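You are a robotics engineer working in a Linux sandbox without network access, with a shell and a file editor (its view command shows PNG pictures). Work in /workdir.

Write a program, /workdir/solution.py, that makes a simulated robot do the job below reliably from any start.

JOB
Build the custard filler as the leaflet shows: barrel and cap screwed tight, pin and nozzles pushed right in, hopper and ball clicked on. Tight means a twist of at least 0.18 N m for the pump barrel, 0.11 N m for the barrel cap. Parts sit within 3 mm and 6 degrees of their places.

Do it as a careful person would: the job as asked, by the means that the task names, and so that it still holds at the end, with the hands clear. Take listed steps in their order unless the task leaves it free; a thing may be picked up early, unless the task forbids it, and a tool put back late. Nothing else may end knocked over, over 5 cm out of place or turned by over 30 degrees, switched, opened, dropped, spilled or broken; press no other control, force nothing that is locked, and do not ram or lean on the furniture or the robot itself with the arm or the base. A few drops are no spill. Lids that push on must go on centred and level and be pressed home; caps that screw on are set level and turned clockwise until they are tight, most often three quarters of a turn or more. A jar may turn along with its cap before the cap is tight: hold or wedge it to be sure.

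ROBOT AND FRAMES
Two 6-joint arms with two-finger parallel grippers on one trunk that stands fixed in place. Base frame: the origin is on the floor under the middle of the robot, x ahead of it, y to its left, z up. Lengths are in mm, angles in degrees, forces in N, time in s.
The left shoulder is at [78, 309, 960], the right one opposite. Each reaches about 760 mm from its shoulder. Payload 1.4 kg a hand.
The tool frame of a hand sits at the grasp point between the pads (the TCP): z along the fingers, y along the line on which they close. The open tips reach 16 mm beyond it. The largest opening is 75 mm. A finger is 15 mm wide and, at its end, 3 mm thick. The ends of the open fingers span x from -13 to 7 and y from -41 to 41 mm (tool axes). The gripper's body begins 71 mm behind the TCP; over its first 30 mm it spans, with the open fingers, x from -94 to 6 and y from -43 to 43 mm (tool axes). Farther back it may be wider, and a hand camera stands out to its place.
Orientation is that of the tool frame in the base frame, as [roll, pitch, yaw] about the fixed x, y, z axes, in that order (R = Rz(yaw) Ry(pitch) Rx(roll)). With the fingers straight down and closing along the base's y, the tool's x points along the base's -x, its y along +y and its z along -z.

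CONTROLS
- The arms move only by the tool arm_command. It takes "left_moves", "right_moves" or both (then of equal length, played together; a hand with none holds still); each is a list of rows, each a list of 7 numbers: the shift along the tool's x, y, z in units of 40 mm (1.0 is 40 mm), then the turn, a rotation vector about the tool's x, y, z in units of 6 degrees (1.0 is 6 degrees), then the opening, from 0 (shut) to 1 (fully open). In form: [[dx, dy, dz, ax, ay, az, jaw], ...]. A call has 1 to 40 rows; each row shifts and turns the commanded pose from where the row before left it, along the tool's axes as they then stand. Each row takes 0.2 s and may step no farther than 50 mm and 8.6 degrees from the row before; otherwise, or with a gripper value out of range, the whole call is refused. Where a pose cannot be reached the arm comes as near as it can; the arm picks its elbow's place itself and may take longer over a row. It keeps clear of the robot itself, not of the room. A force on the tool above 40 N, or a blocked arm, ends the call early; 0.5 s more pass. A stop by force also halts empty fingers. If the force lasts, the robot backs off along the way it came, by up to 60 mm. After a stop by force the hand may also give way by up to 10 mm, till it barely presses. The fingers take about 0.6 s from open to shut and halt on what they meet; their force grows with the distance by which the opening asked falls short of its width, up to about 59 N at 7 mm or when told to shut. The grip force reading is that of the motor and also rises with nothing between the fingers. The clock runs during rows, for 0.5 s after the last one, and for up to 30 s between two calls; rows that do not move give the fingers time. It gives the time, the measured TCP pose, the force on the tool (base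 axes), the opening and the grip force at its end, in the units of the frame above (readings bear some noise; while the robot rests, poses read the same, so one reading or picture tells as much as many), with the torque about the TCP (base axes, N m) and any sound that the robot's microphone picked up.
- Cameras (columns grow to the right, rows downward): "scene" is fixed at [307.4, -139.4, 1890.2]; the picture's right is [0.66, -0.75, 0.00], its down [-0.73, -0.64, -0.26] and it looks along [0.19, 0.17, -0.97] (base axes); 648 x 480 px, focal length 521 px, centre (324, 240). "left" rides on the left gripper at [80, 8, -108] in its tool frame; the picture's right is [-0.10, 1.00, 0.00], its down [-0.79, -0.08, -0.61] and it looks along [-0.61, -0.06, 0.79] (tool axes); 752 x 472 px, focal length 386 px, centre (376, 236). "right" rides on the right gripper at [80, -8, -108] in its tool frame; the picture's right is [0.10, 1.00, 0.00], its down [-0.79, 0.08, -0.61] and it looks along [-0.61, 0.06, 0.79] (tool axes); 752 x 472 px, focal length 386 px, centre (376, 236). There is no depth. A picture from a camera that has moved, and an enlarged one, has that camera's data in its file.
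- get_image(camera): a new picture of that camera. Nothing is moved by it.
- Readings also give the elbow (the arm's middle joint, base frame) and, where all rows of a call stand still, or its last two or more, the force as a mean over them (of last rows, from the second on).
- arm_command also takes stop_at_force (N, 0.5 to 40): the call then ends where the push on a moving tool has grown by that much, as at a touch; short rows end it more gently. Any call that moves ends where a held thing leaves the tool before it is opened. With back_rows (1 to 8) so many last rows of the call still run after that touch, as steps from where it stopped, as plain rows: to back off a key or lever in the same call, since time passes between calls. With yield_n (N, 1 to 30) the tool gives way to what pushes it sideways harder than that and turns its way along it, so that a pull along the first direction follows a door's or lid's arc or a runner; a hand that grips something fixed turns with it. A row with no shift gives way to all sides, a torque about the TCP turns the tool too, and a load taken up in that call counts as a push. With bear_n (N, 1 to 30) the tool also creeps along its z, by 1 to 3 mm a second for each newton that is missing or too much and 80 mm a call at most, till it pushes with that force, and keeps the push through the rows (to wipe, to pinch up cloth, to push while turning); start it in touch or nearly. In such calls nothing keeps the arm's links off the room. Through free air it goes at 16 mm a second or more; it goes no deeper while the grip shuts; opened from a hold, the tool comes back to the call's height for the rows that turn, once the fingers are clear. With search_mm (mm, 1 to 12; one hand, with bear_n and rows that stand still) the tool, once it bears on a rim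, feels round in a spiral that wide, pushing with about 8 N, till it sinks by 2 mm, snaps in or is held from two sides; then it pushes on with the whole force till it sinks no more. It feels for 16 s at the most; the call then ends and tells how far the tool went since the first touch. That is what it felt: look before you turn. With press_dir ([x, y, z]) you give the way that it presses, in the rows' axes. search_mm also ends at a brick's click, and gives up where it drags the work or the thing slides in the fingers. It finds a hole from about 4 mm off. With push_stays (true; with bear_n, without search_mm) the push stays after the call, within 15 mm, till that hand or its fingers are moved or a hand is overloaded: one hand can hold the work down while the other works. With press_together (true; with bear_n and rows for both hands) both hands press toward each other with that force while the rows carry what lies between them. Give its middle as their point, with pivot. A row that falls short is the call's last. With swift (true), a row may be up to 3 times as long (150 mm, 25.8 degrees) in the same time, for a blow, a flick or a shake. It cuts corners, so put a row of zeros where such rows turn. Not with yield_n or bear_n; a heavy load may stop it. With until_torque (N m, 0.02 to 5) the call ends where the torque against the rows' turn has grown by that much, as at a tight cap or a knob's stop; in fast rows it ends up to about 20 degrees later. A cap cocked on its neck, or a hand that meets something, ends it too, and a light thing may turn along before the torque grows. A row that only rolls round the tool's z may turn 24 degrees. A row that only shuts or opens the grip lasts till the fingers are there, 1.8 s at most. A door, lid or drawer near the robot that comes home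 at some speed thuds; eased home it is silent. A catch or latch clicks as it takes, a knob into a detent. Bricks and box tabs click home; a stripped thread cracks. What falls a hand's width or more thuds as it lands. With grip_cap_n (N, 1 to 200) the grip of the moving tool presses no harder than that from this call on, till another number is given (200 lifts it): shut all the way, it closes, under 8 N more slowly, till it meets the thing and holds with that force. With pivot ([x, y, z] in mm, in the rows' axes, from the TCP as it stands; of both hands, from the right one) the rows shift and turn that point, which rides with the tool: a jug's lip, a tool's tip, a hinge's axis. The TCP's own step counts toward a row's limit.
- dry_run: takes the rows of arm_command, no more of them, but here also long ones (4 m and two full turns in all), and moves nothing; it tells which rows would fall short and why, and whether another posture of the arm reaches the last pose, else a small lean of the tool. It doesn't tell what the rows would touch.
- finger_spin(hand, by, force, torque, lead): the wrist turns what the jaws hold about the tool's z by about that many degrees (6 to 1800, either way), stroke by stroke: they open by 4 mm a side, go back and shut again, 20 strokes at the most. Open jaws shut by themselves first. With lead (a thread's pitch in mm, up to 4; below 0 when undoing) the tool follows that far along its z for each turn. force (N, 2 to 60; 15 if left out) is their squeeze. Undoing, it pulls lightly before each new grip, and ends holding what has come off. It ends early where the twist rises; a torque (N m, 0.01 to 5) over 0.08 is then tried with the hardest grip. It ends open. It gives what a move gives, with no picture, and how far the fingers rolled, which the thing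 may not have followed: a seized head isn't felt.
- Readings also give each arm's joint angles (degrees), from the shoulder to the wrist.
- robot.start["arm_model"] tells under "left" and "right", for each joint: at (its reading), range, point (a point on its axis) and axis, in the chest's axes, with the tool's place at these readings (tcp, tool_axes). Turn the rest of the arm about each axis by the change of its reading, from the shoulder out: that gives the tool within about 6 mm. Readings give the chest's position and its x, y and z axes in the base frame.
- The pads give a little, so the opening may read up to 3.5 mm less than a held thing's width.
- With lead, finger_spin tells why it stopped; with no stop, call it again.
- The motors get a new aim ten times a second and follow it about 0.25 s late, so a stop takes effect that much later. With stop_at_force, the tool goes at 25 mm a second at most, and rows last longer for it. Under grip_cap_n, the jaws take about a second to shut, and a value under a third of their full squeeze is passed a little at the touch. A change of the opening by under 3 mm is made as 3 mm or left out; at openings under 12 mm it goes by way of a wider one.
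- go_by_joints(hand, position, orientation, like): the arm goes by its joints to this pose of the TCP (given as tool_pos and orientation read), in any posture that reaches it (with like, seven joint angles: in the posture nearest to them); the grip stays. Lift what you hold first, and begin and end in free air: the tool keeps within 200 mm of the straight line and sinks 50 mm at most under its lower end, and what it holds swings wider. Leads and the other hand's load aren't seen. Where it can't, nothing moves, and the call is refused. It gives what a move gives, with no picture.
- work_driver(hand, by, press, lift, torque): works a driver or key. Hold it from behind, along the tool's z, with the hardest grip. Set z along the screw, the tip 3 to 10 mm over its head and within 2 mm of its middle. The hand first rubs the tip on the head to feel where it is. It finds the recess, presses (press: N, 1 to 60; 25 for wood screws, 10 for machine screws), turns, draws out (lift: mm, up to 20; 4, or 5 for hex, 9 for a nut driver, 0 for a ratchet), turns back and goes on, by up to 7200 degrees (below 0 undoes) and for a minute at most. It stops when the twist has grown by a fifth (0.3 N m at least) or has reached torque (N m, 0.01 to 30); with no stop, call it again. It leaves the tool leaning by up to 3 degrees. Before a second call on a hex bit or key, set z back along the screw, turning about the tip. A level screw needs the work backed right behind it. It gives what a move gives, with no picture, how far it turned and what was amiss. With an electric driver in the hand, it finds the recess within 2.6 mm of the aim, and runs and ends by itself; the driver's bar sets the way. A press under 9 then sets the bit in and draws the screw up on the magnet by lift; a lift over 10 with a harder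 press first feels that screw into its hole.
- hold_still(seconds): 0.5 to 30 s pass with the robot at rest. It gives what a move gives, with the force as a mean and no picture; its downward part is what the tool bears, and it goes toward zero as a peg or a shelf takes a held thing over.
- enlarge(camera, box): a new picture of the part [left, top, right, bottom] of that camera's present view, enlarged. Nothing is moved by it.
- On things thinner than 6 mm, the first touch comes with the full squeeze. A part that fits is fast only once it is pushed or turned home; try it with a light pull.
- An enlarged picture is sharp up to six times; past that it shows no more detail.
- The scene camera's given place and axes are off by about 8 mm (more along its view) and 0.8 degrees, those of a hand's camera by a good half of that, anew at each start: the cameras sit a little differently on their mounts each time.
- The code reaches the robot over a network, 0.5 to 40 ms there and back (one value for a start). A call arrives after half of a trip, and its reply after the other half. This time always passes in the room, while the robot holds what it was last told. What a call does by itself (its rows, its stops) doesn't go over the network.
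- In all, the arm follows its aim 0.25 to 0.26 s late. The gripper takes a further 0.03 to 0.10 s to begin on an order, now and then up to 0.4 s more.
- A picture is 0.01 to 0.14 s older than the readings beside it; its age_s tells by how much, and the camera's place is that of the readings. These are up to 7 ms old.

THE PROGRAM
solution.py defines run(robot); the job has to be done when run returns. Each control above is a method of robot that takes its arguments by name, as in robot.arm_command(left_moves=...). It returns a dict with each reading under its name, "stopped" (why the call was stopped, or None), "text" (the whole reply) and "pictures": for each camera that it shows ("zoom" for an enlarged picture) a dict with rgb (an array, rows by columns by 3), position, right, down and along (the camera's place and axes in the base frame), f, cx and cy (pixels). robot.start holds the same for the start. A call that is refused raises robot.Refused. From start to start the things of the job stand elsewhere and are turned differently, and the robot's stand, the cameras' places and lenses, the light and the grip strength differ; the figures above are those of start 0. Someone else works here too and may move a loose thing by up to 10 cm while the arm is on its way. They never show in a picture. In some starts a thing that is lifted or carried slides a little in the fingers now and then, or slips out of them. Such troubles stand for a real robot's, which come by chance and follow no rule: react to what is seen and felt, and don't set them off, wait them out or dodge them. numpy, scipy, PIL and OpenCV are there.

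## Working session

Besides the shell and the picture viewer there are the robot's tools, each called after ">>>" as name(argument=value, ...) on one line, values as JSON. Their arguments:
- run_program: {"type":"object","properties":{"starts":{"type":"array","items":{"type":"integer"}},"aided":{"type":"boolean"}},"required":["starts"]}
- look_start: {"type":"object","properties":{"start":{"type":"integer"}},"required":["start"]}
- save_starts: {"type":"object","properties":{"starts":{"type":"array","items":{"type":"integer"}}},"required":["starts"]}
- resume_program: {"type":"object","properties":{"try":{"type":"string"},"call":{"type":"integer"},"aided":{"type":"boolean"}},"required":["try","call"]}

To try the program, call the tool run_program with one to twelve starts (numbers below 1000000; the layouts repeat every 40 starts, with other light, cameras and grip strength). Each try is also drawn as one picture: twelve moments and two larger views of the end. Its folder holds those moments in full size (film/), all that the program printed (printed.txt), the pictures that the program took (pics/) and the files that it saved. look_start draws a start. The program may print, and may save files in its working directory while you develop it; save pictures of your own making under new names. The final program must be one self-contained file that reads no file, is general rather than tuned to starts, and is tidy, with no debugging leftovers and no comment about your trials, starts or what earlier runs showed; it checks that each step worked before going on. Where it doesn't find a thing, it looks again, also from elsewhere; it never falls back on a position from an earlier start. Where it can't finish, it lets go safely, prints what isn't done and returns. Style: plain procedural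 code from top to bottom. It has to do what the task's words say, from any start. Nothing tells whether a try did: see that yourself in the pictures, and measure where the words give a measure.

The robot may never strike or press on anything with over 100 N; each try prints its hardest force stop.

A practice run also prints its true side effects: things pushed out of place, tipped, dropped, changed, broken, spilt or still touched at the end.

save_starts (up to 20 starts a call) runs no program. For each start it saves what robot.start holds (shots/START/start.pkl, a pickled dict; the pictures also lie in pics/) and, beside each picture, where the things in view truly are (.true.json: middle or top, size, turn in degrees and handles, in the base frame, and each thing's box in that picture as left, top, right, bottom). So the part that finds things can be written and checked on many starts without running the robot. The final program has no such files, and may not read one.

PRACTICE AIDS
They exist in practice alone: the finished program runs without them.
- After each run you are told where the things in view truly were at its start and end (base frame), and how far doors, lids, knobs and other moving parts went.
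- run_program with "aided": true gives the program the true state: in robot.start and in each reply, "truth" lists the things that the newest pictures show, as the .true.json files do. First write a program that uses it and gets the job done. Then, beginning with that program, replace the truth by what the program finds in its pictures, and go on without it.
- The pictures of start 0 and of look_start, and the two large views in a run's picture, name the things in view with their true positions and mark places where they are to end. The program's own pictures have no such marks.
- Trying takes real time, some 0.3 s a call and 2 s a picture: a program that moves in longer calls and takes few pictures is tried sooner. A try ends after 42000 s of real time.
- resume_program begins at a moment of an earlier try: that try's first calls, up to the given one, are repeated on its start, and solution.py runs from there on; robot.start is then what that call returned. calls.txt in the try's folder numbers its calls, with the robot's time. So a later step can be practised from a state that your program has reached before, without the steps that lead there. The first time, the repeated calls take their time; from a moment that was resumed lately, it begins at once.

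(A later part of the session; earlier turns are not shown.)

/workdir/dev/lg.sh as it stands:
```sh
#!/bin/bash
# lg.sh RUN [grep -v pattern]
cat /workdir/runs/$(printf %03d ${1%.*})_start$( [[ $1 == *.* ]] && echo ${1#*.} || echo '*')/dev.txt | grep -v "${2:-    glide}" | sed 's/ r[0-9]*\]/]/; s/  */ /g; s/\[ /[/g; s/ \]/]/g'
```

View /workdir/runs/088_start97/film.png

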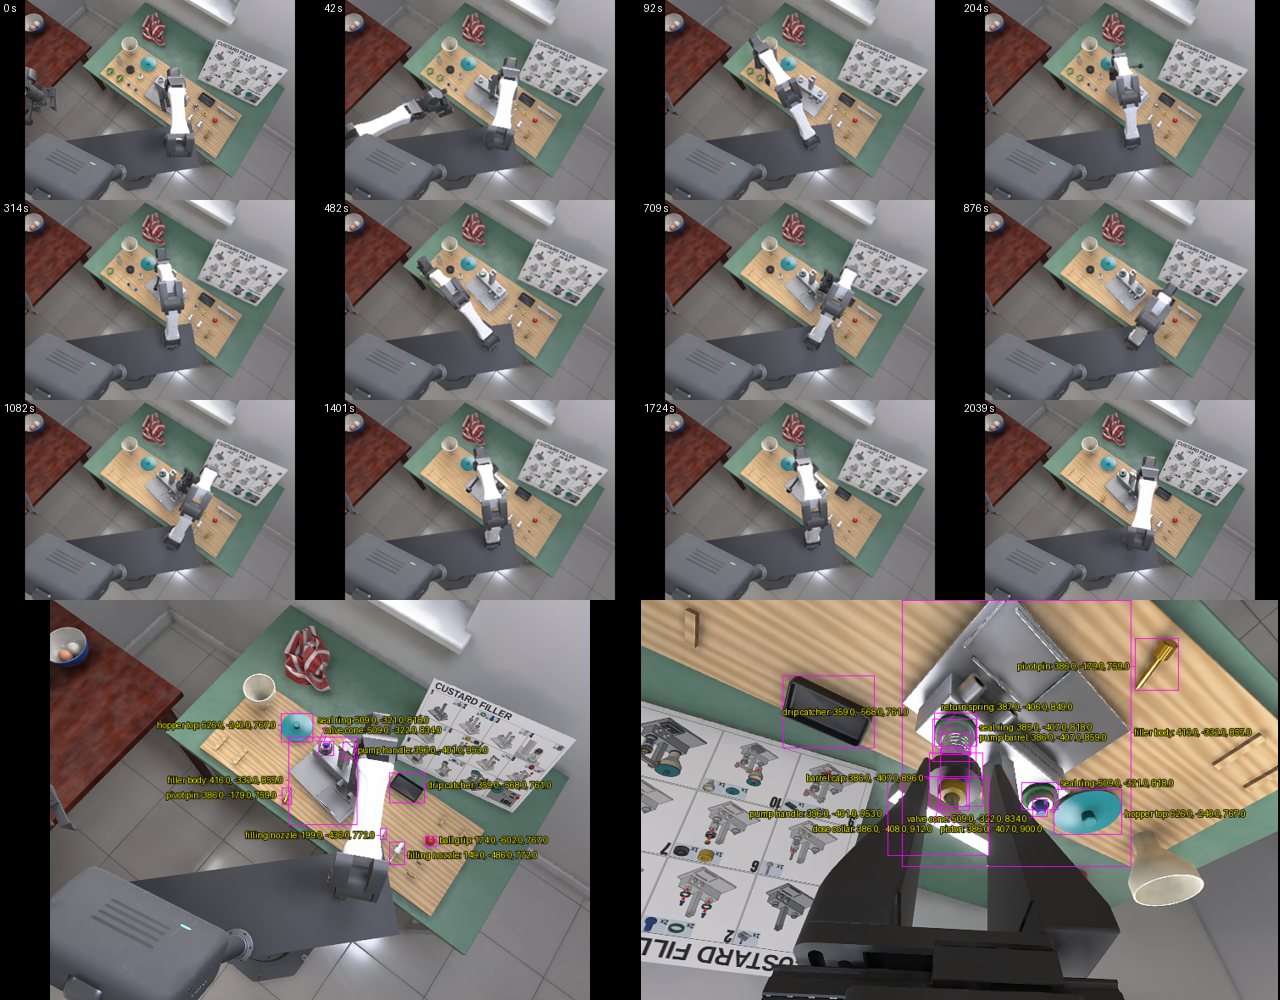

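```bash
cd /workdir/dev; ./lg.sh 88.97 cat | awk -F'[][ ]' '$2>=1007 && $2<=1180' | cut -c1-200 | head -90
```

```text
[1007 1225s] fit body [1006] q 0.59 d [-0.8 0.6 0.7 -0. 0. 0.1]
[1007 1225s] fit body [1006, 1007] q 0.62 d [0.6 -0.4 0.1 0.1 0.1 -0.1]
[1007 1225s] look collar [0. 0. 0.] 
[1007 1225s] fit collar [1007] q 0.77 d [-0.3 1.3 -0.3 0.3 0.2 -0.]
[1007 1225s] SEATED collar 0.77 [-0.3 1.3 -0.3 0.3 0.2 -0.] verr 
[1007 1225s] STATE collar
[1007 1225s] grasp handle right tilt 22 3.38 True
[1011 1232s] fit handle [1011] q 0.72 d [4.3 7.5 7.6 -0.6 0.6 -0.5]
[1011 1232s] fit other [1011] q 0.68 d [-0.1 0. -0.4 -0. 0. 0.]
[1011 1232s] fit other [1011] q 0.16 d [0.5 1.7 -0.4 0. -0. 0.]
[1012 1234s] runup [1.4 0.7 1. 1. 0.9 0.8] [[0.3, 0.8, 0.1], [1.1, 0.6, 0.9]]
[1013 1235s] glide [0.6 0.8 1.1 -2.3 0.7 0.6] err [-0.06 0.42 0.17 0.23 -0.22 -0.17] aim-read [0.06 0.72 0.95 -0.69 0.36 0.26] L
[1015 1236s] fit handle [1015] q 0.73 d [-1. 0.7 0.4 -0.1 0.1 -0.4]
[1015 1236s] fit other [1015] q 0.69 d [-0. 0. -0.4 0. -0. 0.]
[1015 1236s] fit other [1015] q 0.14 d [0. 1.3 -1. -0. 0. 0.]
[1016 1237s] glide [-0.1 1.7 2.2 -3.2 -0. 0.1] err [-0.08 0.45 -0.93 0.63 -0.03 0.24] aim-read [-0.26 1.02 -0.04 -0.14 0.07 0.14] 
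[1017 1238s] pick miss [2.4 2.8 -0.3 -0.4 0.3 0.]
[1019 1240s] gap 7.0 for 8 [1.8 2.2 -1. -0.2 0.2 -0.2]
[1020 1241s] glide [0. -2.5 -2. 4.5 0. 0.] err [-0. -0.23 -0.15 0.28 -0. -0.05] aim-read [-0.11 -1.16 -0.73 0.46 -0.03 -0.04] 
[1022 1242s] fit handle [1022] q 0.23 d [0. 0. 0. 0. 0. 0.]
[1022 1242s] fit handle [1022] q 0.69 d [-2.1 -0.1 -0.1 -0.2 -0.7 -1.8]
[1022 1242s] pinch handle [1.2 -3.9 -0.6]
[1026 1248s] fit body [1025] q 0.60 d [-1.3 4.2 -2. -0.2 -0.4 0.1]
[1026 1248s] fit body [1025, 1026] q 0.62 d [-0.1 -0.2 -0.1 0.1 -0. 0.1]
[1026 1248s] fit handle [1026] q 0.63 d [-0. -0. -0. -0. 0. -0.]
[1026 1248s] fit handle [1026] q 0.68 d [0.3 0.2 -0.2 0.3 -1. -0.3]
[1026 1248s] look handle [19. -49.7 60.8 0.6 -0.4 -0.2] verr 
[1028 1251s] runup [1.2 0.9 0.8 1.1 0.9 0.9] [[0.6, 0.6, 0.1], [0.9, 0.8, 1.0]]
[1029 1252s] glide [-0.5 -0.7 2.3 -3. 0.7 -0.7] err [-0.04 0.12 -0.33 -0.27 0. 0.11] aim-read [-0.26 -0.77 0.23 -1.22 0.37 -0.14] L
[1032 1253s] fit body [1031] q 0.57 d [0. -0.7 1. 0. 0.1 -0.2]
[1032 1253s] fit body [1031, 1032] q 0.61 d [0.7 -0.5 0.5 0. 0.1 -0.1]
[1032 1253s] fit handle [1032] q 0.59 d [0. -0. -0. -0. 0. -0.]
[1032 1253s] fit handle [1032] q 0.69 d [-0.1 0. 0.1 -0.3 0.5 -0.2]
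[1032 1253s] look handle [4.1 -1.4 26. 9. -0.4 0.6] verr 
[1033 1255s] runup [0.6 1. 1. 1. 1.2 0.8] [[0.6, 0.3, 0.0], [0.8, 1.0, 1.1]]
[1034 1256s] glide [-0.3 -0.8 2.7 -2.6 1. 0.7] err [-0.09 0.05 0.08 -0.27 0.21 -0.01] aim-read [-0.24 -0.76 0.38 -1.36 0.58 0.4] L
[1037 1257s] fit body [1036] q 0.59 d [-0.3 0.3 0.2 -0. 0.1 -0.]
[1037 1257s] fit body [1036, 1037] q 0.62 d [0.3 -0.3 0.2 -0.1 -0. -0.1]
[1037 1257s] fit handle [1037] q 0.62 d [-0. 0. 0. 0. 0. -0.]
[1037 1257s] fit handle [1037] q 0.70 d [0. -0. 0.1 -0.1 -0.1 -0.2]
[1037 1257s] look handle [2.6 -2. 29.9 9.9 0.1 0.5] verr 
[1037 1257s] trim [-0.89 1.59] 9.9
[1038 1259s] trim [-0.28 -0.61] 9.5
[1039 1260s] trim [-0.32 -0.69] 9.4
[1040 1262s] dip 0.0 [2. 3.6 16.7 9.1 -1.2 0.1]
[1041 1264s] glide [1. -3.6 4.5 -2.2 0.1 1.] err [0.09 -0.02 0.31 1.08 -0.44 -0.41] aim-read [0.24 -0.8 0.66 -0.18 -0.44 -0.] 
[1041 1264s] wipe [0.8 -0.6 19. 11.3 0.6 -0.7]
[1042 1267s] glide [-4.3 9. -9.1 9.6 -7.2 -2.2] err [-0.25 -0.62 0.31 0.55 -0.58 -0.43] aim-read [-0.4 0.05 -0.65 0.47 -0.97 -0.61] 
[1042 1267s] straight [1.1 0.3 8.6 0.4 -0.2 -0.4]
[1045 1268s] fit body [1044] q 0.58 d [-0.5 -0.7 -1.3 -0.1 -0.3 0.2]
[1045 1268s] fit body [1044, 1045] q 0.60 d [0.4 -0.3 0.2 0. 0. -0.]
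[1045 1268s] fit handle [1045] q 0.44 d [-0. 0. -0. 0. 0. -0.]
[1045 1268s] fit handle [1045] q 0.67 d [-0. 0. -0.1 -0.5 -0.4 -1.]
[1045 1268s] look handle [1.1 -1. 10.3 0.8 0.3 0.6] verr 
[1045 1268s] STATE entered handle
[1046 1269s] glide [0.1 1. 1.3 -1.4 0. 0.7] err [0.09 -0.26 0.43 -0.3 0.04 0.08] aim-read [-0.22 0.41 0.77 -1.57 -0.11 0.48] 
[1046 1269s] feed -1 [0.1 0.7 -0.5 -0.1 -0.1 -0.] [-1.7 -0.5 2.3]
[1049 1270s] fit body [1048] q 0.59 d [-0.9 0.6 -0.5 -0. -0. 0.]
[1049 1270s] fit body [1048, 1049] q 0.60 d [0.6 -0.4 0.3 0.1 0.1 -0.1]
[1049 1270s] fit handle [1049] q 0.69 d [-0. 0. -0. 0. 0. 0.]
[1049 1270s] fit handle [1049] q 0.71 d [-0.2 0. 0.2 -0.5 0.1 -0.4]
[1049 1270s] look handle [0.3 -0.3 0.1 -0.3 0.2 0.6] verr 
[1049 1270s] centre [-0.3 0.3 -0.1]
[1052 1274s] glide [0.1 -0. -6.8 6.8 0. 0.1] err [-0.02 -0.04 0.43 0.52 0.02 -0.07] aim-read [-0.16 -0.09 -0.53 0.44 -0.03 -0.01] 
[1055 1275s] fit body [1054] q 0.58 d [0.3 0.6 0.1 -0. 0. -0.]
[1055 1275s] fit body [1054, 1055] q 0.58 d [1.4 -0.9 1. 0.1 0.1 -0.1]
[1055 1275s] look handle 
[1055 1275s] fit handle [1055] q 0.67 d [-1. 0.1 0.3 -2.9 -1.8 -0.8]
[1055 1275s] SEATED handle 0.67 [-0.9 0.8 -1.5 -2.9 -1.8 -0.8] verr 
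[1055 1275s] STATE handle
[1055 1275s] grasp pin right tilt 26 2.27 True
[1059 1283s] fit pin [1059] q 0.57 d [4.5 0.4 0.1 -0.4 -0.4 -0.9]
[1060 1284s] runup [1.1 1. 0.9 0.6 0.6 0.2] [[0.6, 0.3, 0.4], [0.8, 1.0, 0.5]]
[1061 1285s] glide [0.5 2.1 0.9 -1.9 0.5 0.2] err [-0.16 -0.09 -0.21 0.41 -0.04 -0.17] aim-read [-0.01 0.55 0.05 -0.05 0.33 -0.17] L
[1063 1286s] fit pin [1063] q 0.58 d [-0.1 0.5 0.8 -0.2 -0.2 -0.]
[1064 1288s] glide [-0.4 2.9 1.2 -4.1 -0.3 -0.4] err [-0.18 0.1 -0.09 -0.09 0.13 0.19] aim-read [-0.39 0.68 0.03 -0.28 -0.48 -0.25] 
[1065 1289s] pick miss [-0.4 -0.2 0.7 -0.2 -0. -0.]
[1067 1290s] gap 16.5 for 17.5 [-0.5 -0.2 0.5 -0.1 -0.1 -0.]
[1068 1292s] glide [0. -4.9 -1.8 6.6 0. 0.] err [-0. 0.24 0.18 0.34 -0. -0.15] aim-read [-0.25 -0.6 -0.92 0.92 -0.14 -0.37] 
[1070 1293s] fit pin [1070] q 0.25 d [0. 0. 0. -0. 0. -0.]
[1070 1293s] fit pin [1070] q 0.52 d [0.2 0.3 -0.9 -0.3 -0. -0.5]
[1070 1293s] pinch pin [0.3 1.2 -0.9]
[1074 1301s] fit body [1073] q 0.58 d [2.2 -0.7 -0.7 -0.4 -0. -0.3]
[1074 1301s] fit body [1073, 1074] q 0.60 d [0. -0.4 0.5 -0.1 -0.1 0.2]
[1074 1301s] fit pin [1074] q 0.35 d [0. -0. 0. 0. 0. 0.]
[1074 1301s] fit pin [1074] q 0.53 d [-0.1 0.3 0.1 -0. -0. 0.]
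[1074 1301s] look pin [-2.300e+00 -1.063e+02 2.510e+01 1.000e-01 2.000e-01 4.000e-01] verr 
[1076 1304s] runup [0.8 0.9 0.6 1.1 0.4 0.8] [[0.6, 0.4, 0.6], [0.8, 0.9, 0.2]]
[1077 1305s] glide [-1.6 1. -0.7 -0.9 -0.3 -1.6] err [0.01 -0.02 0.03 -0.16 0.04 0.18] aim-read [-0.2 0.55 -0.9 -0.35 -0.37 -0.25] L
[1080 1306s] fit body [1079] q 0.58 d [-0.5 1.2 -0.1 -0. -0.1 -0.]
```

```bash
cd /workdir/dev; ./lg.sh 88.62 cat | awk -F'[][ ]' '$2>=1219 && $2<=1310' | cut -c1-200 | head -50
```

```text
[1219 1440s] fit body [1218] q 0.62 d [-0.2 -0.4 0. 0.2 -0.2 -0.1]
[1219 1440s] fit body [1218, 1219] q 0.60 d [-0. 0.4 0.1 0.4 -0.2 -0.]
[1219 1440s] look tray 
[1219 1440s] fit tray [1219] q 0.79 d [-0.5 -2.5 0. -0.4 -0. -0.1]
[1219 1440s] SEATED tray 0.79 [-0.5 -2.5 0. -0.4 -0. -0.1] verr 
[1219 1440s] STATE tray
[1219 1440s] grasp nozzle 1 right tilt 22 0.92 False
[1223 1455s] fit nozzle [1223] q 0.40 d [-0.3 5.1 3.8 -1.2 -1.1 0.9]
[1223 1455s] fit nozzle [1223] q 0.41 d [-0.1 5.3 5. -2.3 -1.8 1.2]
[1228 1459s] search ('nozzle 1',) 0.78 [206.7 -79.7 25.2 -1.1 -0.8 0.3]
[1232 1463s] search ('nozzle 1',) 0.80 [2.062e+02 -7.940e+01 2.650e+01 1.000e+00 -9.000e-01 1.000e-01]
[1232 1463s] fit nozzle [1231] q 0.56 d [-0.5 0.5 2.6 3.4 -0.3 -0.2]
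[1232 1463s] fit nozzle [1227] q 0.54 d [0.6 0.9 4.1 2. -0.3 0.1]
[1232 1463s] fit nozzle [1231] q 0.56 d [-0. 0.2 1.8 1.7 -0.2 0.]
[1232 1463s] fit nozzle [1227] q 0.53 d [0.6 0.9 3.8 1.6 -0.3 0.1]
[1232 1463s] candidate nozzle 1 0 0.78 [np.float64(0.81), np.float64(0.81)]
[1232 1463s] grasp nozzle 1 right tilt 22 0.74 False
[1236 1475s] fit nozzle [1236] q 0.41 d [1.7 1. -2.1 -0.5 -0.6 -1.3]
[1236 1475s] fit nozzle [1236] q 0.42 d [1.8 1. -2.3 -0.6 -1.1 -1.5]
[1241 1480s] search ('nozzle 1',) 0.78 [2.068e+02 -8.000e+01 2.400e+01 -2.000e-01 -2.000e+00 2.000e-01]
[1241 1480s] search ('nozzle 1',) 0.00 None
[1241 1480s] fit nozzle [1240] q 0.57 d [-0. 0.1 1.2 0.1 -0.4 0.]
[1241 1480s] candidate nozzle 1 0 0.78 [np.float64(0.78)]
[1241 1480s] grasp nozzle 1 right tilt 22 0.95 False
[1245 1492s] fit nozzle [1245] q 0.43 d [-0.4 -1.8 0.1 -1.4 -1.4 1.6]
[1245 1492s] fit nozzle [1245] q 0.43 d [-0.2 -1.6 0.8 -2.4 -2.3 1.5]
[1246 1493s] runup [1.1 0.9 1.2 1. 1.1 1.2] [[0.4, 0.4, 0.6], [0.9, 0.8, 0.4]]
[1247 1494s] glide [0.5 1.6 1. -2.4 0.8 1.] err [0.15 -0. -0.07 0.04 -0.27 -0.12] aim-read [0.51 0.37 0.36 -0.39 0.48 0.63] L
[1249 1495s] fit nozzle [1249] q 0.43 d [0.1 0.4 -0.4 -0.9 -0.9 0.4]
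[1249 1495s] fit nozzle [1249] q 0.42 d [0.2 0.3 -0.6 -1.8 -1.9 0.5]
[1250 1497s] glide [0.4 1.5 1.8 -4.7 -0. -0.] err [0.1 -0.3 0.32 -0.15 -0.09 0.1] aim-read [0.47 0.08 0.71 -0.55 0.08 0.39] 
[1251 1498s] pick miss [1.2 -0.9 -0.1 0.1 -0.1 0.]
[1253 1499s] gap 18.6 for 19.8 [-0. 0.1 -0.5 -0.4 -0.3 -0.4]
[1254 1501s] glide [0. -4. -0.8 4.8 0. 0.] err [-0. 0.5 0.56 0.59 0.2 0.49] aim-read [0.11 -0.38 -0.22 1.21 0.35 0.77] 
[1256 1502s] fit nozzle [1256] q 0.21 d [-0. -0. 0. -0. 0. -0.]
[1256 1502s] fit nozzle [1256] q 0.58 d [-0.4 0.1 0.4 -0.4 4.1 1.]
[1256 1502s] pinch nozzle 1 [0.2 0.4 0.6]
[1258 1506s] glide [-0.2 5. 1.4 -6. 0. 0.1] err [0.3 1.15 0.22 -1.23 0.12 -0.01] aim-read [0.14 1.53 0.61 -1.63 0.23 0.66] 
[1261 1509s] glide [0. -4.4 -1.1 5.5 0. 0.] err [0. -0.46 0.47 -0.08 0. -0.03] aim-read [0.03 -1.34 -0.31 0.54 0.13 0.25] 
[1261 1509s] grasp nozzle 1 right tilt 42 2.63 True
[1262 1511s] TROUBLE there is no free way for the right arm 
[1262 1511s] STATE trouble
[1265 1520s] glide [0. -3.9 -1.9 5.7 0. 0.] err [0. -0.08 0.41 -0.15 0. -0.06] aim-read [-0.01 -0.96 -0.37 0.47 0.16 0.22] 
[1265 1520s] grasp nozzle 1 right tilt 42 2.63 True
[1266 1522s] TROUBLE there is no free way for the right arm 
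[1266 1522s] STATE trouble
[1269 1532s] glide [0. -3.2 -2.7 5.9 0. 0.] err [0. -0.05 0.43 -0.34 0. 0.03] aim-read [0.16 -0.93 -0.35 0.28 0.13 0.3] 
[1269 1532s] grasp nozzle 1 right tilt 42 2.63 True
[1270 1534s] TROUBLE there is no free way for the right arm 
[1270 1534s] STATE trouble
```

```bash
cd /workdir/dev; ./lg.sh 88.97 cat | awk -F'[][ ]' '$2>=1077 && $2<=1400' | grep -v "fit \|glide\|runup\|trim" | cut -c1-130 | head -90
```

```text
[1080 1306s] look pin [0.9 -52.1 -0. -0.5 -0. 0.] verr 
[1081 1308s] dip 0.0 [0.3 -38.2 0.5 -0.7 -0.2 0.1]
[1082 1313s] rock [0. -38. 0.6 -0.7 -0.2 0.1]
[1085 1314s] look pin [0.6 -39. 0.8 -0.7 -0.3 0.1] verr 
[1091 1319s] look pin [-2.8 -49.6 0.3 0.1 0.9 0.] verr 
[1096 1323s] look pin [-1.3 -52.4 -0.1 -0.1 0. -0.1] verr 
[1097 1326s] dip 0.0 [-1.2 -37.8 0.8 -0.6 -0. 0.3]
[1100 1326s] look pin [-1.2 -38.8 0.9 -0.6 -0.1 0.1] verr 
[1106 1332s] look pin [-1.5 -50.8 -1.5 0.1 0.2 0.3] verr 
[1107 1334s] dip 1.2 [0.7 -38. -0.7 -0.5 -0.1 0.5]
[1110 1335s] look pin [0.5 -39. -0.4 -0.5 -0.1 0.3] verr 
[1116 1340s] look pin [-0.2 -50.8 1.2 0.1 0.2 -0.] verr 
[1117 1343s] dip -1.2 [1. -38.2 1. -0.9 0.1 0.3]
[1118 1347s] rock [1. -37.4 0.8 -0.6 0.1 0.]
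[1121 1348s] look pin [0.6 -39. 1.4 0.5 -0.1 -0.2] verr 
[1127 1354s] look pin [0.6 -50.6 -0.5 -1.1 0.1 0.1] verr 
[1128 1356s] dip 0.0 [-0.5 -38.7 0.4 -0.5 -0.2 0.3]
[1129 1360s] rock [-0.7 -38.5 0.6 -0.4 -0.1 0.2]
[1132 1362s] look pin [-0.1 -39.2 0.7 -0.4 -0.4 0.1] verr 
[1138 1367s] look pin [-0.4 -51.5 -2.2 -0.2 0.6 0.3] verr 
[1139 1369s] dip 2.4 [-1.1 -37.5 -1.5 -0.1 0. 0.3]
[1142 1370s] look pin [-1.3 -38.7 -1.6 -0.1 0.2 0.2] verr 
[1148 1375s] look pin [0. -51.6 2. 0.3 -0.4 -0.2] verr 
[1149 1378s] dip -2.4 [1.2 -38.1 1.2 -1. 0.2 0.4]
[1150 1382s] rock [1.2 -37.2 0.9 -0.8 0.2 0.1]
[1153 1384s] look pin [0.7 -38.9 1.4 0.1 -0. -0.1] verr 
[1154 1385s] RESYNC [1. -1.2 -0.1 3.4 -1.2 0.5]
[1160 1389s] look pin [2. -49.9 0.5 -1.2 0.1 -0.1] verr 
[1165 1393s] look pin [0.3 -52.3 0.1 0.2 0.2 0.] verr 
[1166 1396s] dip 0.0 [-0.2 -38.1 0.7 -0.6 0. 0.4]
[1167 1400s] rock [-0.5 -37.9 0.9 -0.7 -0.1 0.3]
[1170 1401s] look pin [-0.1 -38.8 0.6 -0.6 -0.2 0.2] verr 
[1171 1403s] TROUBLE the pin does not go into its seat 
[1171 1403s] STATE trouble
[1178 1408s] look pin [7.000e-01 -1.065e+02 2.260e+01 8.000e-01 1.000e-01 -1.000e-01] verr 
[1184 1413s] look pin [1.1 -51.4 0.9 -0.2 0.3 -0.] verr 
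[1185 1416s] dip 0.0 [0.7 -38.4 0.5 -1. -0.4 0.4]
[1186 1420s] rock [0.6 -38.1 0.6 -0.9 -0.3 0.3]
[1189 1422s] look pin [0.6 -39.1 0.5 -0.9 -0.5 0.2] verr 
[1195 1426s] look pin [-0. -50.9 0.3 -0.1 0.2 0.2] verr 
[1196 1429s] dip 0.0 [0.2 -38. 0.1 -0.8 -0.1 0.6]
[1197 1434s] rock [-0.2 -37.8 0.4 -0.8 0.1 0.2]
[1200 1435s] look pin [-0.1 -39.1 0.4 -0.7 -0.1 0.1] verr 
[1206 1440s] look pin [0.6 -51.3 -1.6 -0.1 0.1 0.] verr 
[1207 1442s] dip 1.2 [0.2 -38.5 -1.3 -0.5 -0.1 0.4]
[1208 1447s] rock [-0.1 -38.3 -0.6 -0.6 -0.1 0.3]
[1211 1448s] look pin [0. -38.9 -0.8 -0.6 -0.3 0.2] verr 
[1217 1453s] look pin [-1.1 -49.7 2.6 0.1 0.4 0.2] verr 
[1218 1455s] dip -1.2 [-0.2 -38.3 0.7 -0.5 -0.1 0.4]
[1219 1460s] rock [-0.7 -38.2 0.7 -0.5 0.1 0.2]
[1222 1461s] look pin [-0.5 -39. 0.6 -0.4 -0.1 0.] verr 
[1228 1466s] look pin [0. -51.2 -0.1 0.2 0.3 -0.] verr 
[1229 1468s] dip 0.0 [-0.1 -38.3 1.1 -0.8 0.5 0.4]
[1230 1473s] rock [-0.3 -37.4 0.9 -0.7 0.3 0.]
[1233 1474s] look pin [-0.4 -38.9 0.9 -0.8 0.2 0.] verr 
[1239 1479s] look pin [0.3 -49.7 -0.7 0.3 0.6 -0.2] verr 
[1240 1482s] dip 2.4 [-0.2 -38.3 -1.3 -0.7 -0.2 0.4]
[1241 1486s] rock [-0.7 -38. -0.7 -0.6 -0.1 0.2]
[1244 1487s] look pin [-0.4 -38.8 -1. -0.6 -0.2 0.1] verr 
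[1250 1492s] look pin [-0.2 -50.7 2.2 -0. 0.3 -0.1] verr 
[1251 1495s] dip -2.4 [0. -38.5 1.4 -0.8 0.1 0.4]
[1252 1499s] rock [-0. -37.9 1.3 -0.7 0. 0.3]
[1255 1500s] look pin [0.2 -39. 0.9 -0.7 -0.2 0.1] verr 
[1261 1506s] look pin [-0.1 -51.2 -0.4 0. 0.2 0.3] verr 
[1262 1508s] dip 0.0 [0.4 -38.5 0.4 -0.5 -0.1 0.5]
[1263 1513s] rock [0. -38.4 0.5 -0.5 0. 0.3]
[1266 1514s] look pin [0.1 -39.1 0.5 -0.5 -0.2 0.2] verr 
[1267 1515s] TROUBLE the pin does not go into its seat 
[1267 1515s] STATE trouble
[1275 1526s] grasp pin right tilt 26 2.27 True
[1285 1535s] pick miss [-0.2 0.1 -0.1 -0.2 0.1 0.3]
[1287 1537s] gap 16.5 for 17.5 [-0.3 0.2 -0.4 -0.2 0.1 0.3]
[1290 1539s] pinch pin [0.2 1.1 -0.9]
[1294 1543s] look pin [1.6 -107.7 21.7 0.3 -0. 0.5] verr 
[1300 1548s] look pin [0.3 -54. -1. -0.6 -0.1 -0.1] verr 
[1301 1551s] dip 0.0 [-0. -38.2 -0.1 -1. -0.1 0.7]
[1302 1555s] rock [0.1 -37.2 -0.2 -0.8 -0.2 0.2]
[1305 1556s] look pin [-0.2 -38.9 -0.2 -0.8 -0.3 0.2] verr 
[1311 1561s] look pin [0.5 -50.6 0.1 0.1 -0.1 -0.1] verr 
[1312 1564s] dip 0.0 [0.7 -38.4 -0.4 -0.6 -0.1 0.4]
[1313 1568s] rock [0.2 -38.2 -0.1 -0.6 -0.1 0.2]
[1316 1569s] look pin [0.6 -39.1 -0.3 -0.7 -0.2 0.1] verr 
[1322 1574s] look pin [0.6 -50.6 -2.4 -0.3 0.2 0.2] verr 
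[1323 1577s] dip 1.2 [-0.3 -37.8 -0.9 -0.3 -0.3 0.4]
[1326 1578s] look pin [-0.5 -39. -0.8 -0.3 -0.2 0.2] verr 
[1332 1583s] look pin [1.4 -51.2 1.3 -0.1 0.1 0.1] verr 
[1333 1585s] dip -1.2 [0.5 -38.2 1.1 -0.5 -0.3 0.2]
[1334 1590s] rock [0.2 -37.8 0.8 -0.4 -0.2 0.1]
[1337 1591s] look pin [0.4 -38.9 0.8 -0.4 -0.5 -0.] verr 
[1343 1596s] look pin [-0.3 -51.4 0.1 -0.1 0.1 -0.3] verr 
```

```bash
cd /workdir/dev; cat src/d_arm.py
```

```text
# ---------------------------------------------------------------- the robot and the room

SIDE, OTHER = {'left': 1, 'right': -1}, {'left': 'right', 'right': 'left'}
LOWEST, HIGHEST = np.array([[-148, -88, 29, -88, 2, -118], [173, 118, 175, 88, 178, 118]])
FOREARM, CROOK = np.hypot(245, 60), np.degrees(np.arctan2(60, 245))
STIFFNESS = np.radians([80, 80, 80, 10, 10, 10])  # N m for each degree that a joint is short of its aim
FRICTION_LAG = np.array([0.27, 0.85, 0.55, 0.5, 0.4, 0.45])
STRAIN = 172  # an aim much farther than this from the tool counts as a blocked arm
BACKLASH = np.array([0.17, 0, 0, 0, 0.12, 0])
HOME = np.array([-20, -8, 100, 80, 90, 0.0])
STAND = [box(-90, 190, -420, 420, 825, 895), tube(30, 0, 895, 1900, shift([-20, 0, 0])),
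         *[tube(55, 0, 895, 1050, shift([60, y, 0])) for y in (-300, 300)]]

KNUCKLE = [(7.9, 0, -13), (7.9, 6.4, -13), (-29.5, 0, -12), (-29.5, 3, -13)]
HEEL = [(8.7, 0, -56), (8.7, 24, -56), (-39, 0, -27), (-39, 24, -56)]
FINGER = [KNUCKLE + [(7.2, 0, 15.5), (7.2, 2.2, 14.2), (-4.7, 0, 16.5), (-4, 2.2, 15.5)],
          KNUCKLE + HEEL + [(8.7, 18, -42.6)], HEEL + [(-94, 0, -43), (-94, 0, -56), (-94, 24, -56)]]
FINGERS = {side: [hull(np.array(piece) * [1, side, 1]) for piece in FINGER] for side in (1, -1)}
PALM = box(-95, 9, -62, 62, -101, -55)
FINGER_POINTS = np.unique(np.vstack([outline(FINGERS[1][:1], Z, 8)[0], outline(FINGERS[1][1:], Z, 22)[0],
                                     *FINGER]).round(), axis=0)
HAND_BALLS = np.array([(x, y, -83, 14) for x in range(-82, 0, 19) for y in (-31, -10, 10, 31)]
                      + [(-44, 0, -120, 44), (-44, 0, -166, 44), (85, 0, -114, 26), (55, 0, -128, 16), (25, 0, -138, 16)])
FINGER_EDGES = [[(7.22, 2.11, 14.13), (7.88, 6.34, -12.82), (8.67, 17.89, -42.58)],
                [(-4.7, -0.11, 16.44), (-16.85, -0.15, 2.89), (-28.4, 0.45, -11.04), (-38.96, 0.57, -26.72)],
                [(7.22, 2.11, 14.13), (6.76, 0, 15.3), (-4.7, -0.11, 16.44)]]

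# What the program knows. world: the poses of the body and the board, of the loose parts, and (in the body's frame)
# of the fitted ones. arms: each arm's aim, readings and calibration, and what it holds.
controls = None
world = {}
arms = {}


def links(hand, joints):
    """The frames that the six joints carry, and last the tool's; the joints' axes are in joint_axes."""
    joints = np.asarray(joints, float) - [0, 0, 90, 0, 90, 0]
    origins = [(60, 300 * SIDE[hand], 960), (20, 0, 0), (0, 0, 264), (245, 0, 60), (74, 0, 0), (0, 0, 0)]
    frames = [np.eye(4)]
    for k, (origin, axis) in enumerate(zip(origins, joint_axes(hand))):
        frames.append(frames[-1] @ shift(origin) @ turn(axis, joints[..., k]))
    return frames[1:] + [frames[-1] @ shift([166.3, 0, -44]) @ turn(Y, 90)]


def joint_axes(hand):
    return [-SIDE[hand] * Z, Y, Y, Y, SIDE[hand] * Z, -SIDE[hand] * X]


def joints_for(hand, tool):
    """The joint angles for a pose of the tool. Out of reach, the elbow comes out a little past its limit."""
    side = SIDE[hand]
    x, y, z, position = np.moveaxis(tool[..., :3, :], -1, 0)
    wrist = position - 166.3 * z - 44 * x - [60, 300 * side, 960]
    heading = np.arctan2(wrist[..., 1], wrist[..., 0])
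    ahead = np.stack([np.cos(heading), np.sin(heading), 0 * heading], -1)
    pitch = np.arctan2((z * ahead).sum(-1), z[..., 2]) % (2 * np.pi)
    yaw = np.arcsin(np.cross(ahead, z)[..., 2].clip(-1, 1))
    out, up = length(wrist[..., :2]) - 20 - 74 * np.sin(pitch), wrist[..., 2] - 74 * np.cos(pitch)
    elbow = np.arccos(((out ** 2 + up ** 2 - 264 ** 2 - FOREARM ** 2) / (2 * 264 * FOREARM)).clip(-1, 0.977))
    shoulder = np.arctan2(out, up) - np.arctan2(FOREARM * np.sin(elbow), 264 + FOREARM * np.cos(elbow))
    top = np.sin(pitch)[..., None] * Z - np.cos(pitch)[..., None] * ahead
    roll = np.arctan2((top * y).sum(-1), -(top * x).sum(-1))
    angles = [-side * heading, shoulder, elbow, pitch - shoulder - elbow, side * yaw, -side * roll]
    return np.degrees(np.stack(angles, -1)) + [0, 0, CROOK, -CROOK, 90, 0]


def room_in_joints(joints):
    """How far the joints are from their limits."""
    return np.minimum(joints - LOWEST, HIGHEST - joints).min(-1)


def tool_of(hand):
    return links(hand, arms[hand]['joints'] + arms[hand]['offsets'])[-1]


def hand_shape(gap):
    return [PALM] + [solid for side in (1, -1) for solid in placed(FINGERS[side], shift([0, side * gap / 2, 0]))]


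def arm_balls(frames):
    """The middles and radii of balls that cover the forearm, the wrist and the hand without its fingers."""
    balls = [(2, (245 * k / 6, 0, 60 * k / 6, 42)) for k in range(7)] + [(3, (35, 0, 50, 40)), (3, (74, 0, 62, 40))]
    balls += [(6, ball) for ball in HAND_BALLS]
    middles = np.stack([frames[k][..., :3, :] @ [*ball[:3], 1] for k, ball in balls], -2)
    return middles, np.array([ball[3] for _, ball in balls])


def arm_shape(hand, joints, gap, margin=0):
    """The shape of a forearm and its hand."""
    frames = links(hand, joints)
    balls = [placed([sphere(radius + margin, radius + margin)], shift(middle - (radius + margin) * Z))[0]
             for middle, radius in zip(*arm_balls(frames))]
    return balls + placed(hand_shape(gap), frames[6])


def things(without=()):
    """The shape of the body and of all parts that stand about or are fitted."""
    poses = {**world['loose'], **{name: world['body'] @ seat for name, seat in world['fitted'].items()}}
    shape = [] if 'body' in without else placed(BODY, world['body'])
    return shape + [solid for name, at in poses.items() if name not in without
                    for solid in placed(kind(name)['shape'], at)]


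def clearance(hand, joints, gap, shape, load=np.zeros((0, 3)), touch=False):
    """For each posture: how far the arm, and a load (points in the tool's frame), keep from a shape and the room.

    Fingertips that are to touch something only count when they go into it.
    """
    frames = links(hand, joints)
    fingers = FINGER_POINTS + [0, gap / 2, 0]
    local, (middles, radii) = np.vstack([fingers, fingers * [1, -1, 1], load]), arm_balls(frames)
    points = np.hstack([middles, local @ frames[6][:, :3, :3].transpose(0, 2, 1) + frames[6][:, None, :3, 3]])
    other_arm = arms[OTHER[hand]]['stays'] or [box(-100, 300, *np.sort(-SIDE[hand] * np.array([220, 460])), 915, 1350)]
    on_board = carried(inverse(world['board']), points)
    leaflet = np.maximum(180 + 0.3 * on_board[..., 2] - on_board[..., 1], on_board[..., 2] - 300)
    gaps = np.minimum.reduce([distance(shape + world['unseen'] + STAND, points, 80), on_board[..., 2], leaflet,
                              distance(other_arm, points, 100) - 20])
    tips = np.r_[0 * radii, local[:, 2] >= 0] * touch
    return (gaps + tips * (18 + 3 * gaps) - np.r_[radii, np.zeros(len(local))]).min(1)


# ---------------------------------------------------------------- moving
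# The joints are springs with friction. Each move therefore aims a little past its goal, by the lag that the joint
# last showed in that direction, and a push is made by aiming as far past the contact as the force takes.

def note(reply):
    """Takes in the readings of a reply."""
    world['snaps'] += 'snap' in str(reply.get('heard'))
    for hand, arm in arms.items():
        rotation = Rotation.from_euler('xyz', reply[hand + '_orientation'], degrees=True).as_matrix()
        angles = np.delete(reply[hand + '_joint angles'], 2)
        # The pose reading is finer than the angle readings, except where the elbow is almost straight.
        errors = untwist(inverse(links(hand, angles + np.eye(7, 6))[-1]) @ pose(rotation, reply[hand + '_tool_pos']))
        errors *= [0.4, 0.4, 0.4, 1, 1, 1]
        slopes = errors[6] - errors[:6]
        arm['read'] = angles + np.linalg.solve(slopes @ slopes.T + np.eye(6), slopes @ errors[6])
        arm['joints'] = np.clip(arm.get('joints', arm['read']), arm['read'] - BACKLASH, arm['read'] + BACKLASH)
        arm['gap'] = reply[hand + '_finger_gap']
        arm['force'] = np.array(reply.get(hand + '_mean force') or reply[hand + '_force'])
        arm['torque'] = np.array(reply[hand + '_ft_torque'])
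    return reply


def set_aim(hand, joints):
    """Goes to a posture close by with the absolute command, after which the arm's aim is known exactly."""
    tool = links(hand, joints)[-1]
    angles = Rotation.from_matrix(tool[:3, :3]).as_euler('xyz', degrees=True)
    note(controls.go_by_joints(hand=hand, position=tool[:3, 3].tolist(), orientation=angles.tolist()))
    arms[hand].update(aim=np.array(joints), aim_known=True, rested=False)


def on_aim(hand):
    """In free air: whether the arm follows its aim as it should."""
    return arms[hand]['aim_known'] and np.abs(arms[hand]['aim'] - arms[hand]['read']).max() < 2.5


def play(hand, aims, **options):
    """Runs through the aims (joint angles), a row for each. Gives the last reply."""
    arm, path = arms[hand], [arms[hand]['aim']]
    arm['rested'] = False
    for aim in np.clip(aims, LOWEST - 5 * np.eye(6)[2], HIGHEST):
        step = untwist(inverse(links(hand, path[-1])[-1]) @ links(hand, aim)[-1])
        path.extend(np.linspace(path[-1], aim, int(max(length(step[:3]) / 44, length(step[3:]) / 7.8)) + 2)[1:])
    tools = links(hand, path)[-1]
    rows = np.c_[untwist(inverse(tools[:-1]) @ tools[1:]) / [40, 40, 40, 6, 6, 6], [arm['jaw'] / 75] * (len(path) - 1)]
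    for first in range(0, len(rows), 40):
        reply = note(controls.arm_command(**{hand + '_moves': rows[first:first + 40].tolist()}, **options))
        if reply['stopped']:
            for either in arms.values():  # a stop drops the aims of both arms
                either.update(aim=either['read'], aim_known=False)
            return reply
        arm['aim_known'] &= 'out of reach' not in reply['text']
    arm['aim'] = path[-1]
    return reply


def resting(hand):
    """The aim that leaves each joint where it is, in the middle of what its friction holds."""
    return arms[hand]['read'] + (arms[hand]['lag'][0] - arms[hand]['lag'][1]) / 2


def relax(hand):
    """Takes any push off."""
    arm = arms[hand]
    play(hand, np.linspace(arm['aim'], resting(hand), 8 if np.abs(arm['aim'] - arm['read']).max() > 5 else 2)[1:])


def open_jaw(hand, opening):
    if arms[hand]['held']:
        relax(hand)
    arms[hand].update(jaw=min(opening, 75), held=None)
    play(hand, [arms[hand]['aim']])


def shut_jaw(hand, force):
    play(hand, [resting(hand)])
    arms[hand]['jaw'] = 0
    play(hand, [arms[hand]['aim']], grip_cap_n=force)


def follow(hand, path, learn=False):
    """Moves along true postures, leading each joint by its lag. In free air it can learn the lags on the way.

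    Most of a change in the lag comes from the arm's weight, which helps a joint one way as much as it hinders it the other.
    """
    arm = arms[hand]
    path = np.vstack([arm['joints'], path - arm['offsets']])
    steps, moving = np.diff(path, axis=0), np.abs(path - path[0]).max(0) > 0.12
    ways = np.where(np.abs(steps) > 0.01, np.sign(steps), np.sign(path[-1] - path[0]))
    aims = path[1:] + ways * (np.where(ways > 0, *arm['lag']) + BACKLASH)
    reply = play(hand, np.where(moving, [*aims, aims[-1]], resting(hand)))
    if learn and on_aim(hand):
        way = ways[-1] * moving * (np.maximum(np.abs(path[-1] - path[0]), ways[-1] * (arm['joints'] - path[0])) > 0.6)
        change = np.clip((arm['aim'] - arm['read']) * way, -1.5, 2.5) - np.where(way > 0, *arm['lag'])
        arm['lag'] += (0.125 * np.abs(way) + 0.525 * np.array([way, -way])) * change
    return reply


def glide(hand, goal, speed=60, learn=False):
    """Moves the tool in a straight line."""
    start = tool_of(hand)
    step = untwist(inverse(start) @ goal)
    count = int(max(length(step[:3]), 4 * length(step[3:])) / (0.2 * speed)) + 1
    follow(hand, joints_for(hand, np.array([start @ twist(step * k / count) for k in range(1, count + 1)])), learn)
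    arm = arms[hand]; log('    glide', (joints_for(hand, goal) - joints_for(hand, start)).round(1), 'err', (joints_for(hand, goal) - arm['joints'] - arm['offsets']).round(2), 'aim-read', (arm['aim'] - arm['read']).round(2), 'L' * learn)  #dev


def settle(hand, goal, way=-Z):
    """Comes to rest at a pose after a short run-up in every joint, ready to go on along way."""
    arm = arms[hand]
    if not on_aim(hand):
        log('RESYNC', (arms[hand]['aim'] - arms[hand]['read']).round(1))  #dev
        set_aim(hand, arm['read'])
    joints = joints_for(hand, goal)
    run_up = joints - joints_for(hand, shift(-12 * way) @ goal)
    run_up = np.where(run_up < -0.02, -1, 1) * np.maximum(np.abs(run_up), [0.45, 0.8, 0.8, 0.8, 0.8, 0.8])
    for _ in range(3):
        follow(hand, np.linspace(arm['joints'] + arm['offsets'], joints - run_up, 3)[1:], learn=True)
        log('    runup', ((joints - arm['joints'] - arm['offsets']) / run_up).round(1), arm['lag'][:, 1:4].round(1).tolist())  #dev
        if ((joints - arm['joints'] - arm['offsets']) / run_up)[1:4].min() > 0.4:
            break
    glide(hand, goal, 35, learn=True)


def descend(hand, goal):
    """Comes down to a pose. On the last bit the joints already bear on their friction, and follow one to one."""
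    arm = arms[hand]
    glide(hand, shift(5 * Z) @ goal, 40)
    play(hand, [arm['aim'] + joints_for(hand, goal) - arm['joints'] - arm['offsets']] * 2)


def levers(hand, point):
    """How far a point of the hand moves for a degree of each joint, and about which axes it turns."""
    frames = links(hand, arms[hand]['joints'] + arms[hand]['offsets'])
    axes = np.array([frame[:3, :3] @ axis for frame, axis in zip(frames, joint_axes(hand))])
    return np.radians(np.cross(axes, point - np.array(frames[:6])[:, :3, 3])), axes


def trim(hand, point, target):
    """Sets the wrist so that the shoulder alone will bring a point of the tool down onto a target.

    Joints at rest stay stuck, which makes this finer than a move of the whole arm.
    """
    arm, extra = arms[hand], np.zeros(6)
    for count in range(7):
        here = carried(tool_of(hand), point)
        moves, needed = levers(hand, here)[0], np.zeros(6)
        needed[[1, 3, 4]] = np.linalg.solve(moves[[1, 3, 4]].T, target - here)
        misses = length(moves[:, :2]) * np.abs(needed) * [0, 0, 0, 1, 1, 0]
        log('    trim', (needed * length(moves[:, :2]))[3:5].round(2), (here - target)[2].round(1))  #dev
        if misses.max() < 0.5 + 0.1 * count:
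            return
        if count == 0:
            ways = np.where(needed < 0, -1, 1)
            lags = np.where(ways > 0, *arm['lag']) + BACKLASH
        extra += 0.5 * needed * (count > 0) * (misses > 0.45)
        goal = arm['joints'] + needed + extra
        aims = [goal - ways * (lags + 0.8)] * 2 + [goal + ways * lags] * 2
        play(hand, np.where(misses > 0.45, aims, resting(hand)))


def push(hand, tool, point, forces, **options):
    """Aims at a pose of the tool, and past it by what it takes to push at a point with each force in turn."""
    arm, joints = arms[hand], joints_for(hand, tool)
    ways = np.clip(20 * (joints_for(hand, shift(forces[0] / length(forces[0])) @ tool) - joints), -1, 1)
    bends = np.asarray(forces) @ np.degrees(levers(hand, point)[0]).T / 1000 / STIFFNESS
    return play(hand, joints - arm['offsets'] + ways * np.where(ways > 0, *arm['lag']) + bends, **options)


def raised(hand, force, more):
    """A push's present force, raised by more as far as that can be done before the arm counts as blocked."""
    aim, tool = links(hand, [arms[hand]['aim'], arms[hand]['read']])[-1][:, :3, 3]
    return min(force + more, force * STRAIN / length(aim - tool), 36) if arms[hand]['aim_known'] else force - 1


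def backward(tool):
    """The level direction from the fingers toward the camera's side."""
    direction = (tool[:3, 0] - tool[:3, 2]) * [1, 1, 0]
    return direction / length(direction)


def load_of(hand):
    arm = arms[hand]
    return carried(arm['grip'], kind(arm['held'])['skin']) if arm['held'] else np.zeros((0, 3))


def route(hand, goal):
    """Postures that lead to a goal posture clear of everything, going up and over where need be.

    A load is kept over the board as far as that can be done.
    """
    arm, shape, load = arms[hand], things(), load_of(hand)
    nodes = [arm['joints'] + arm['offsets'], goal]
    ends = links(hand, nodes)[-1]
    end_room = clearance(hand, nodes, arm['gap'], shape, load)
    cruise = world['board'][2, 3] + 125 + length(load).max(initial=20).clip(None, 70)  # over the tallest loose part
    for tool, posture in zip(ends, list(nodes)):
        inward = ([60, 300 * SIDE[hand], 0] - tool[:3, 3]) * [1, 1, 0]
        for up in (0, 40, 90, 150, 220):
            for aside in (0 * Z, 0.12 * inward, 0.3 * inward, -0.3 * inward, 60 * backward(tool),
                          (45 + up / 2) * SIDE[hand] * Y)[up == 0:]:
                nodes.append(np.clip(joints_for(hand, shift(up * Z + aside) @ tool), LOWEST + 3, HIGHEST - 3))
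        nodes.append(np.r_[posture[0], HOME[1:]])
    tools, gaps = links(hand, nodes)[-1], {}
    overboard = np.maximum(0, -110 - carried(inverse(world['board']), tools[:, :3, 3])[:, 1]) * bool(arm['held'])

    def span(a, b):
        return length(tools[a, :3, 3] - tools[b, :3, 3]) + 2 * np.abs(nodes[a] - nodes[b]).max()

    def free(a, b, widening, climb):
        """Whether the way climbs enough from both ends, and is clear by a margin that widens with the distance from them."""
        joints = np.linspace(nodes[a], nodes[b], int(span(a, b) / 18) + 2)
        points = links(hand, joints)[-1][:, :3, 3]
        offsets = points[:, None] - ends[:, :3, 3]
        if any(points[:, 2] < np.minimum(cruise, (ends[:, 2, 3] - 15 + climb * length(offsets[..., :2])).min(1))):
            return False
        if (a, b) not in gaps:
            gaps[a, b] = clearance(hand, joints, arm['gap'], shape, load)
        return all(gaps[a, b] >= np.minimum(26, (end_room - 2 + widening * length(offsets)).min(1)))

    for demands in ((0.15, 0.6), (0.06, 0.6), (0.06, 0.25), (0, 0.25)):
        queue, reached = [(0, 0, [0])], set()
        while queue:
            _, so_far, way = heapq.heappop(queue)
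            if way[-1] in reached or (way[1:] and not free(*sorted(way[-2:]), *demands)):
                continue
            if way[-1] == 1:
                return [nodes[k] for k in way]
            reached.add(way[-1])
            for k in set(range(len(nodes))) - reached:
                cost = so_far + span(way[-1], k) + 30 + 8 * overboard[k] * (k != 1)
                heapq.heappush(queue, (cost + 1.5 * span(k, 1), cost, way + [k]))
    raise Trouble('there is no free way for the %s arm' % hand)


def travel(hand, goal):
    """Goes to a pose of the tool, or to a posture, by a free way. The other arm goes home first, unless it has to stay."""
    arm, other = arms[hand], arms[OTHER[hand]]
    if not other['home'] and not other['stays']:
        travel(OTHER[hand], HOME)
    if not on_aim(hand):
        log('RESYNC', (arm['aim'] - arm['read']).round(1))  #dev
        set_aim(hand, arm['read'])
    posture = goal if goal is HOME else joints_for(hand, goal)
    if room_in_joints(posture) < -2:
        raise Trouble('the %s arm cannot reach where it has to go' % hand)
    stops, path = route(hand, posture), []
    for a, b in zip(stops, stops[1:]):
        step = untwist(inverse(links(hand, a)[-1]) @ links(hand, b)[-1])
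        count = int(max(length(step[:3]) / 30, length(step[3:]) / 5.5, np.abs(b - a).max() / 7)) + 2
        share = np.arange(1, count + 1) / count
        path.extend(a + np.outer(share - np.sin(2 * np.pi * share) / 10, b - a))
    arm['home'] = False
    reply = follow(hand, np.array(path))
    if reply['stopped']:
        raise Trouble('the %s arm %s' % (hand, reply['stopped']))
    arm['home'] = goal is HOME
```

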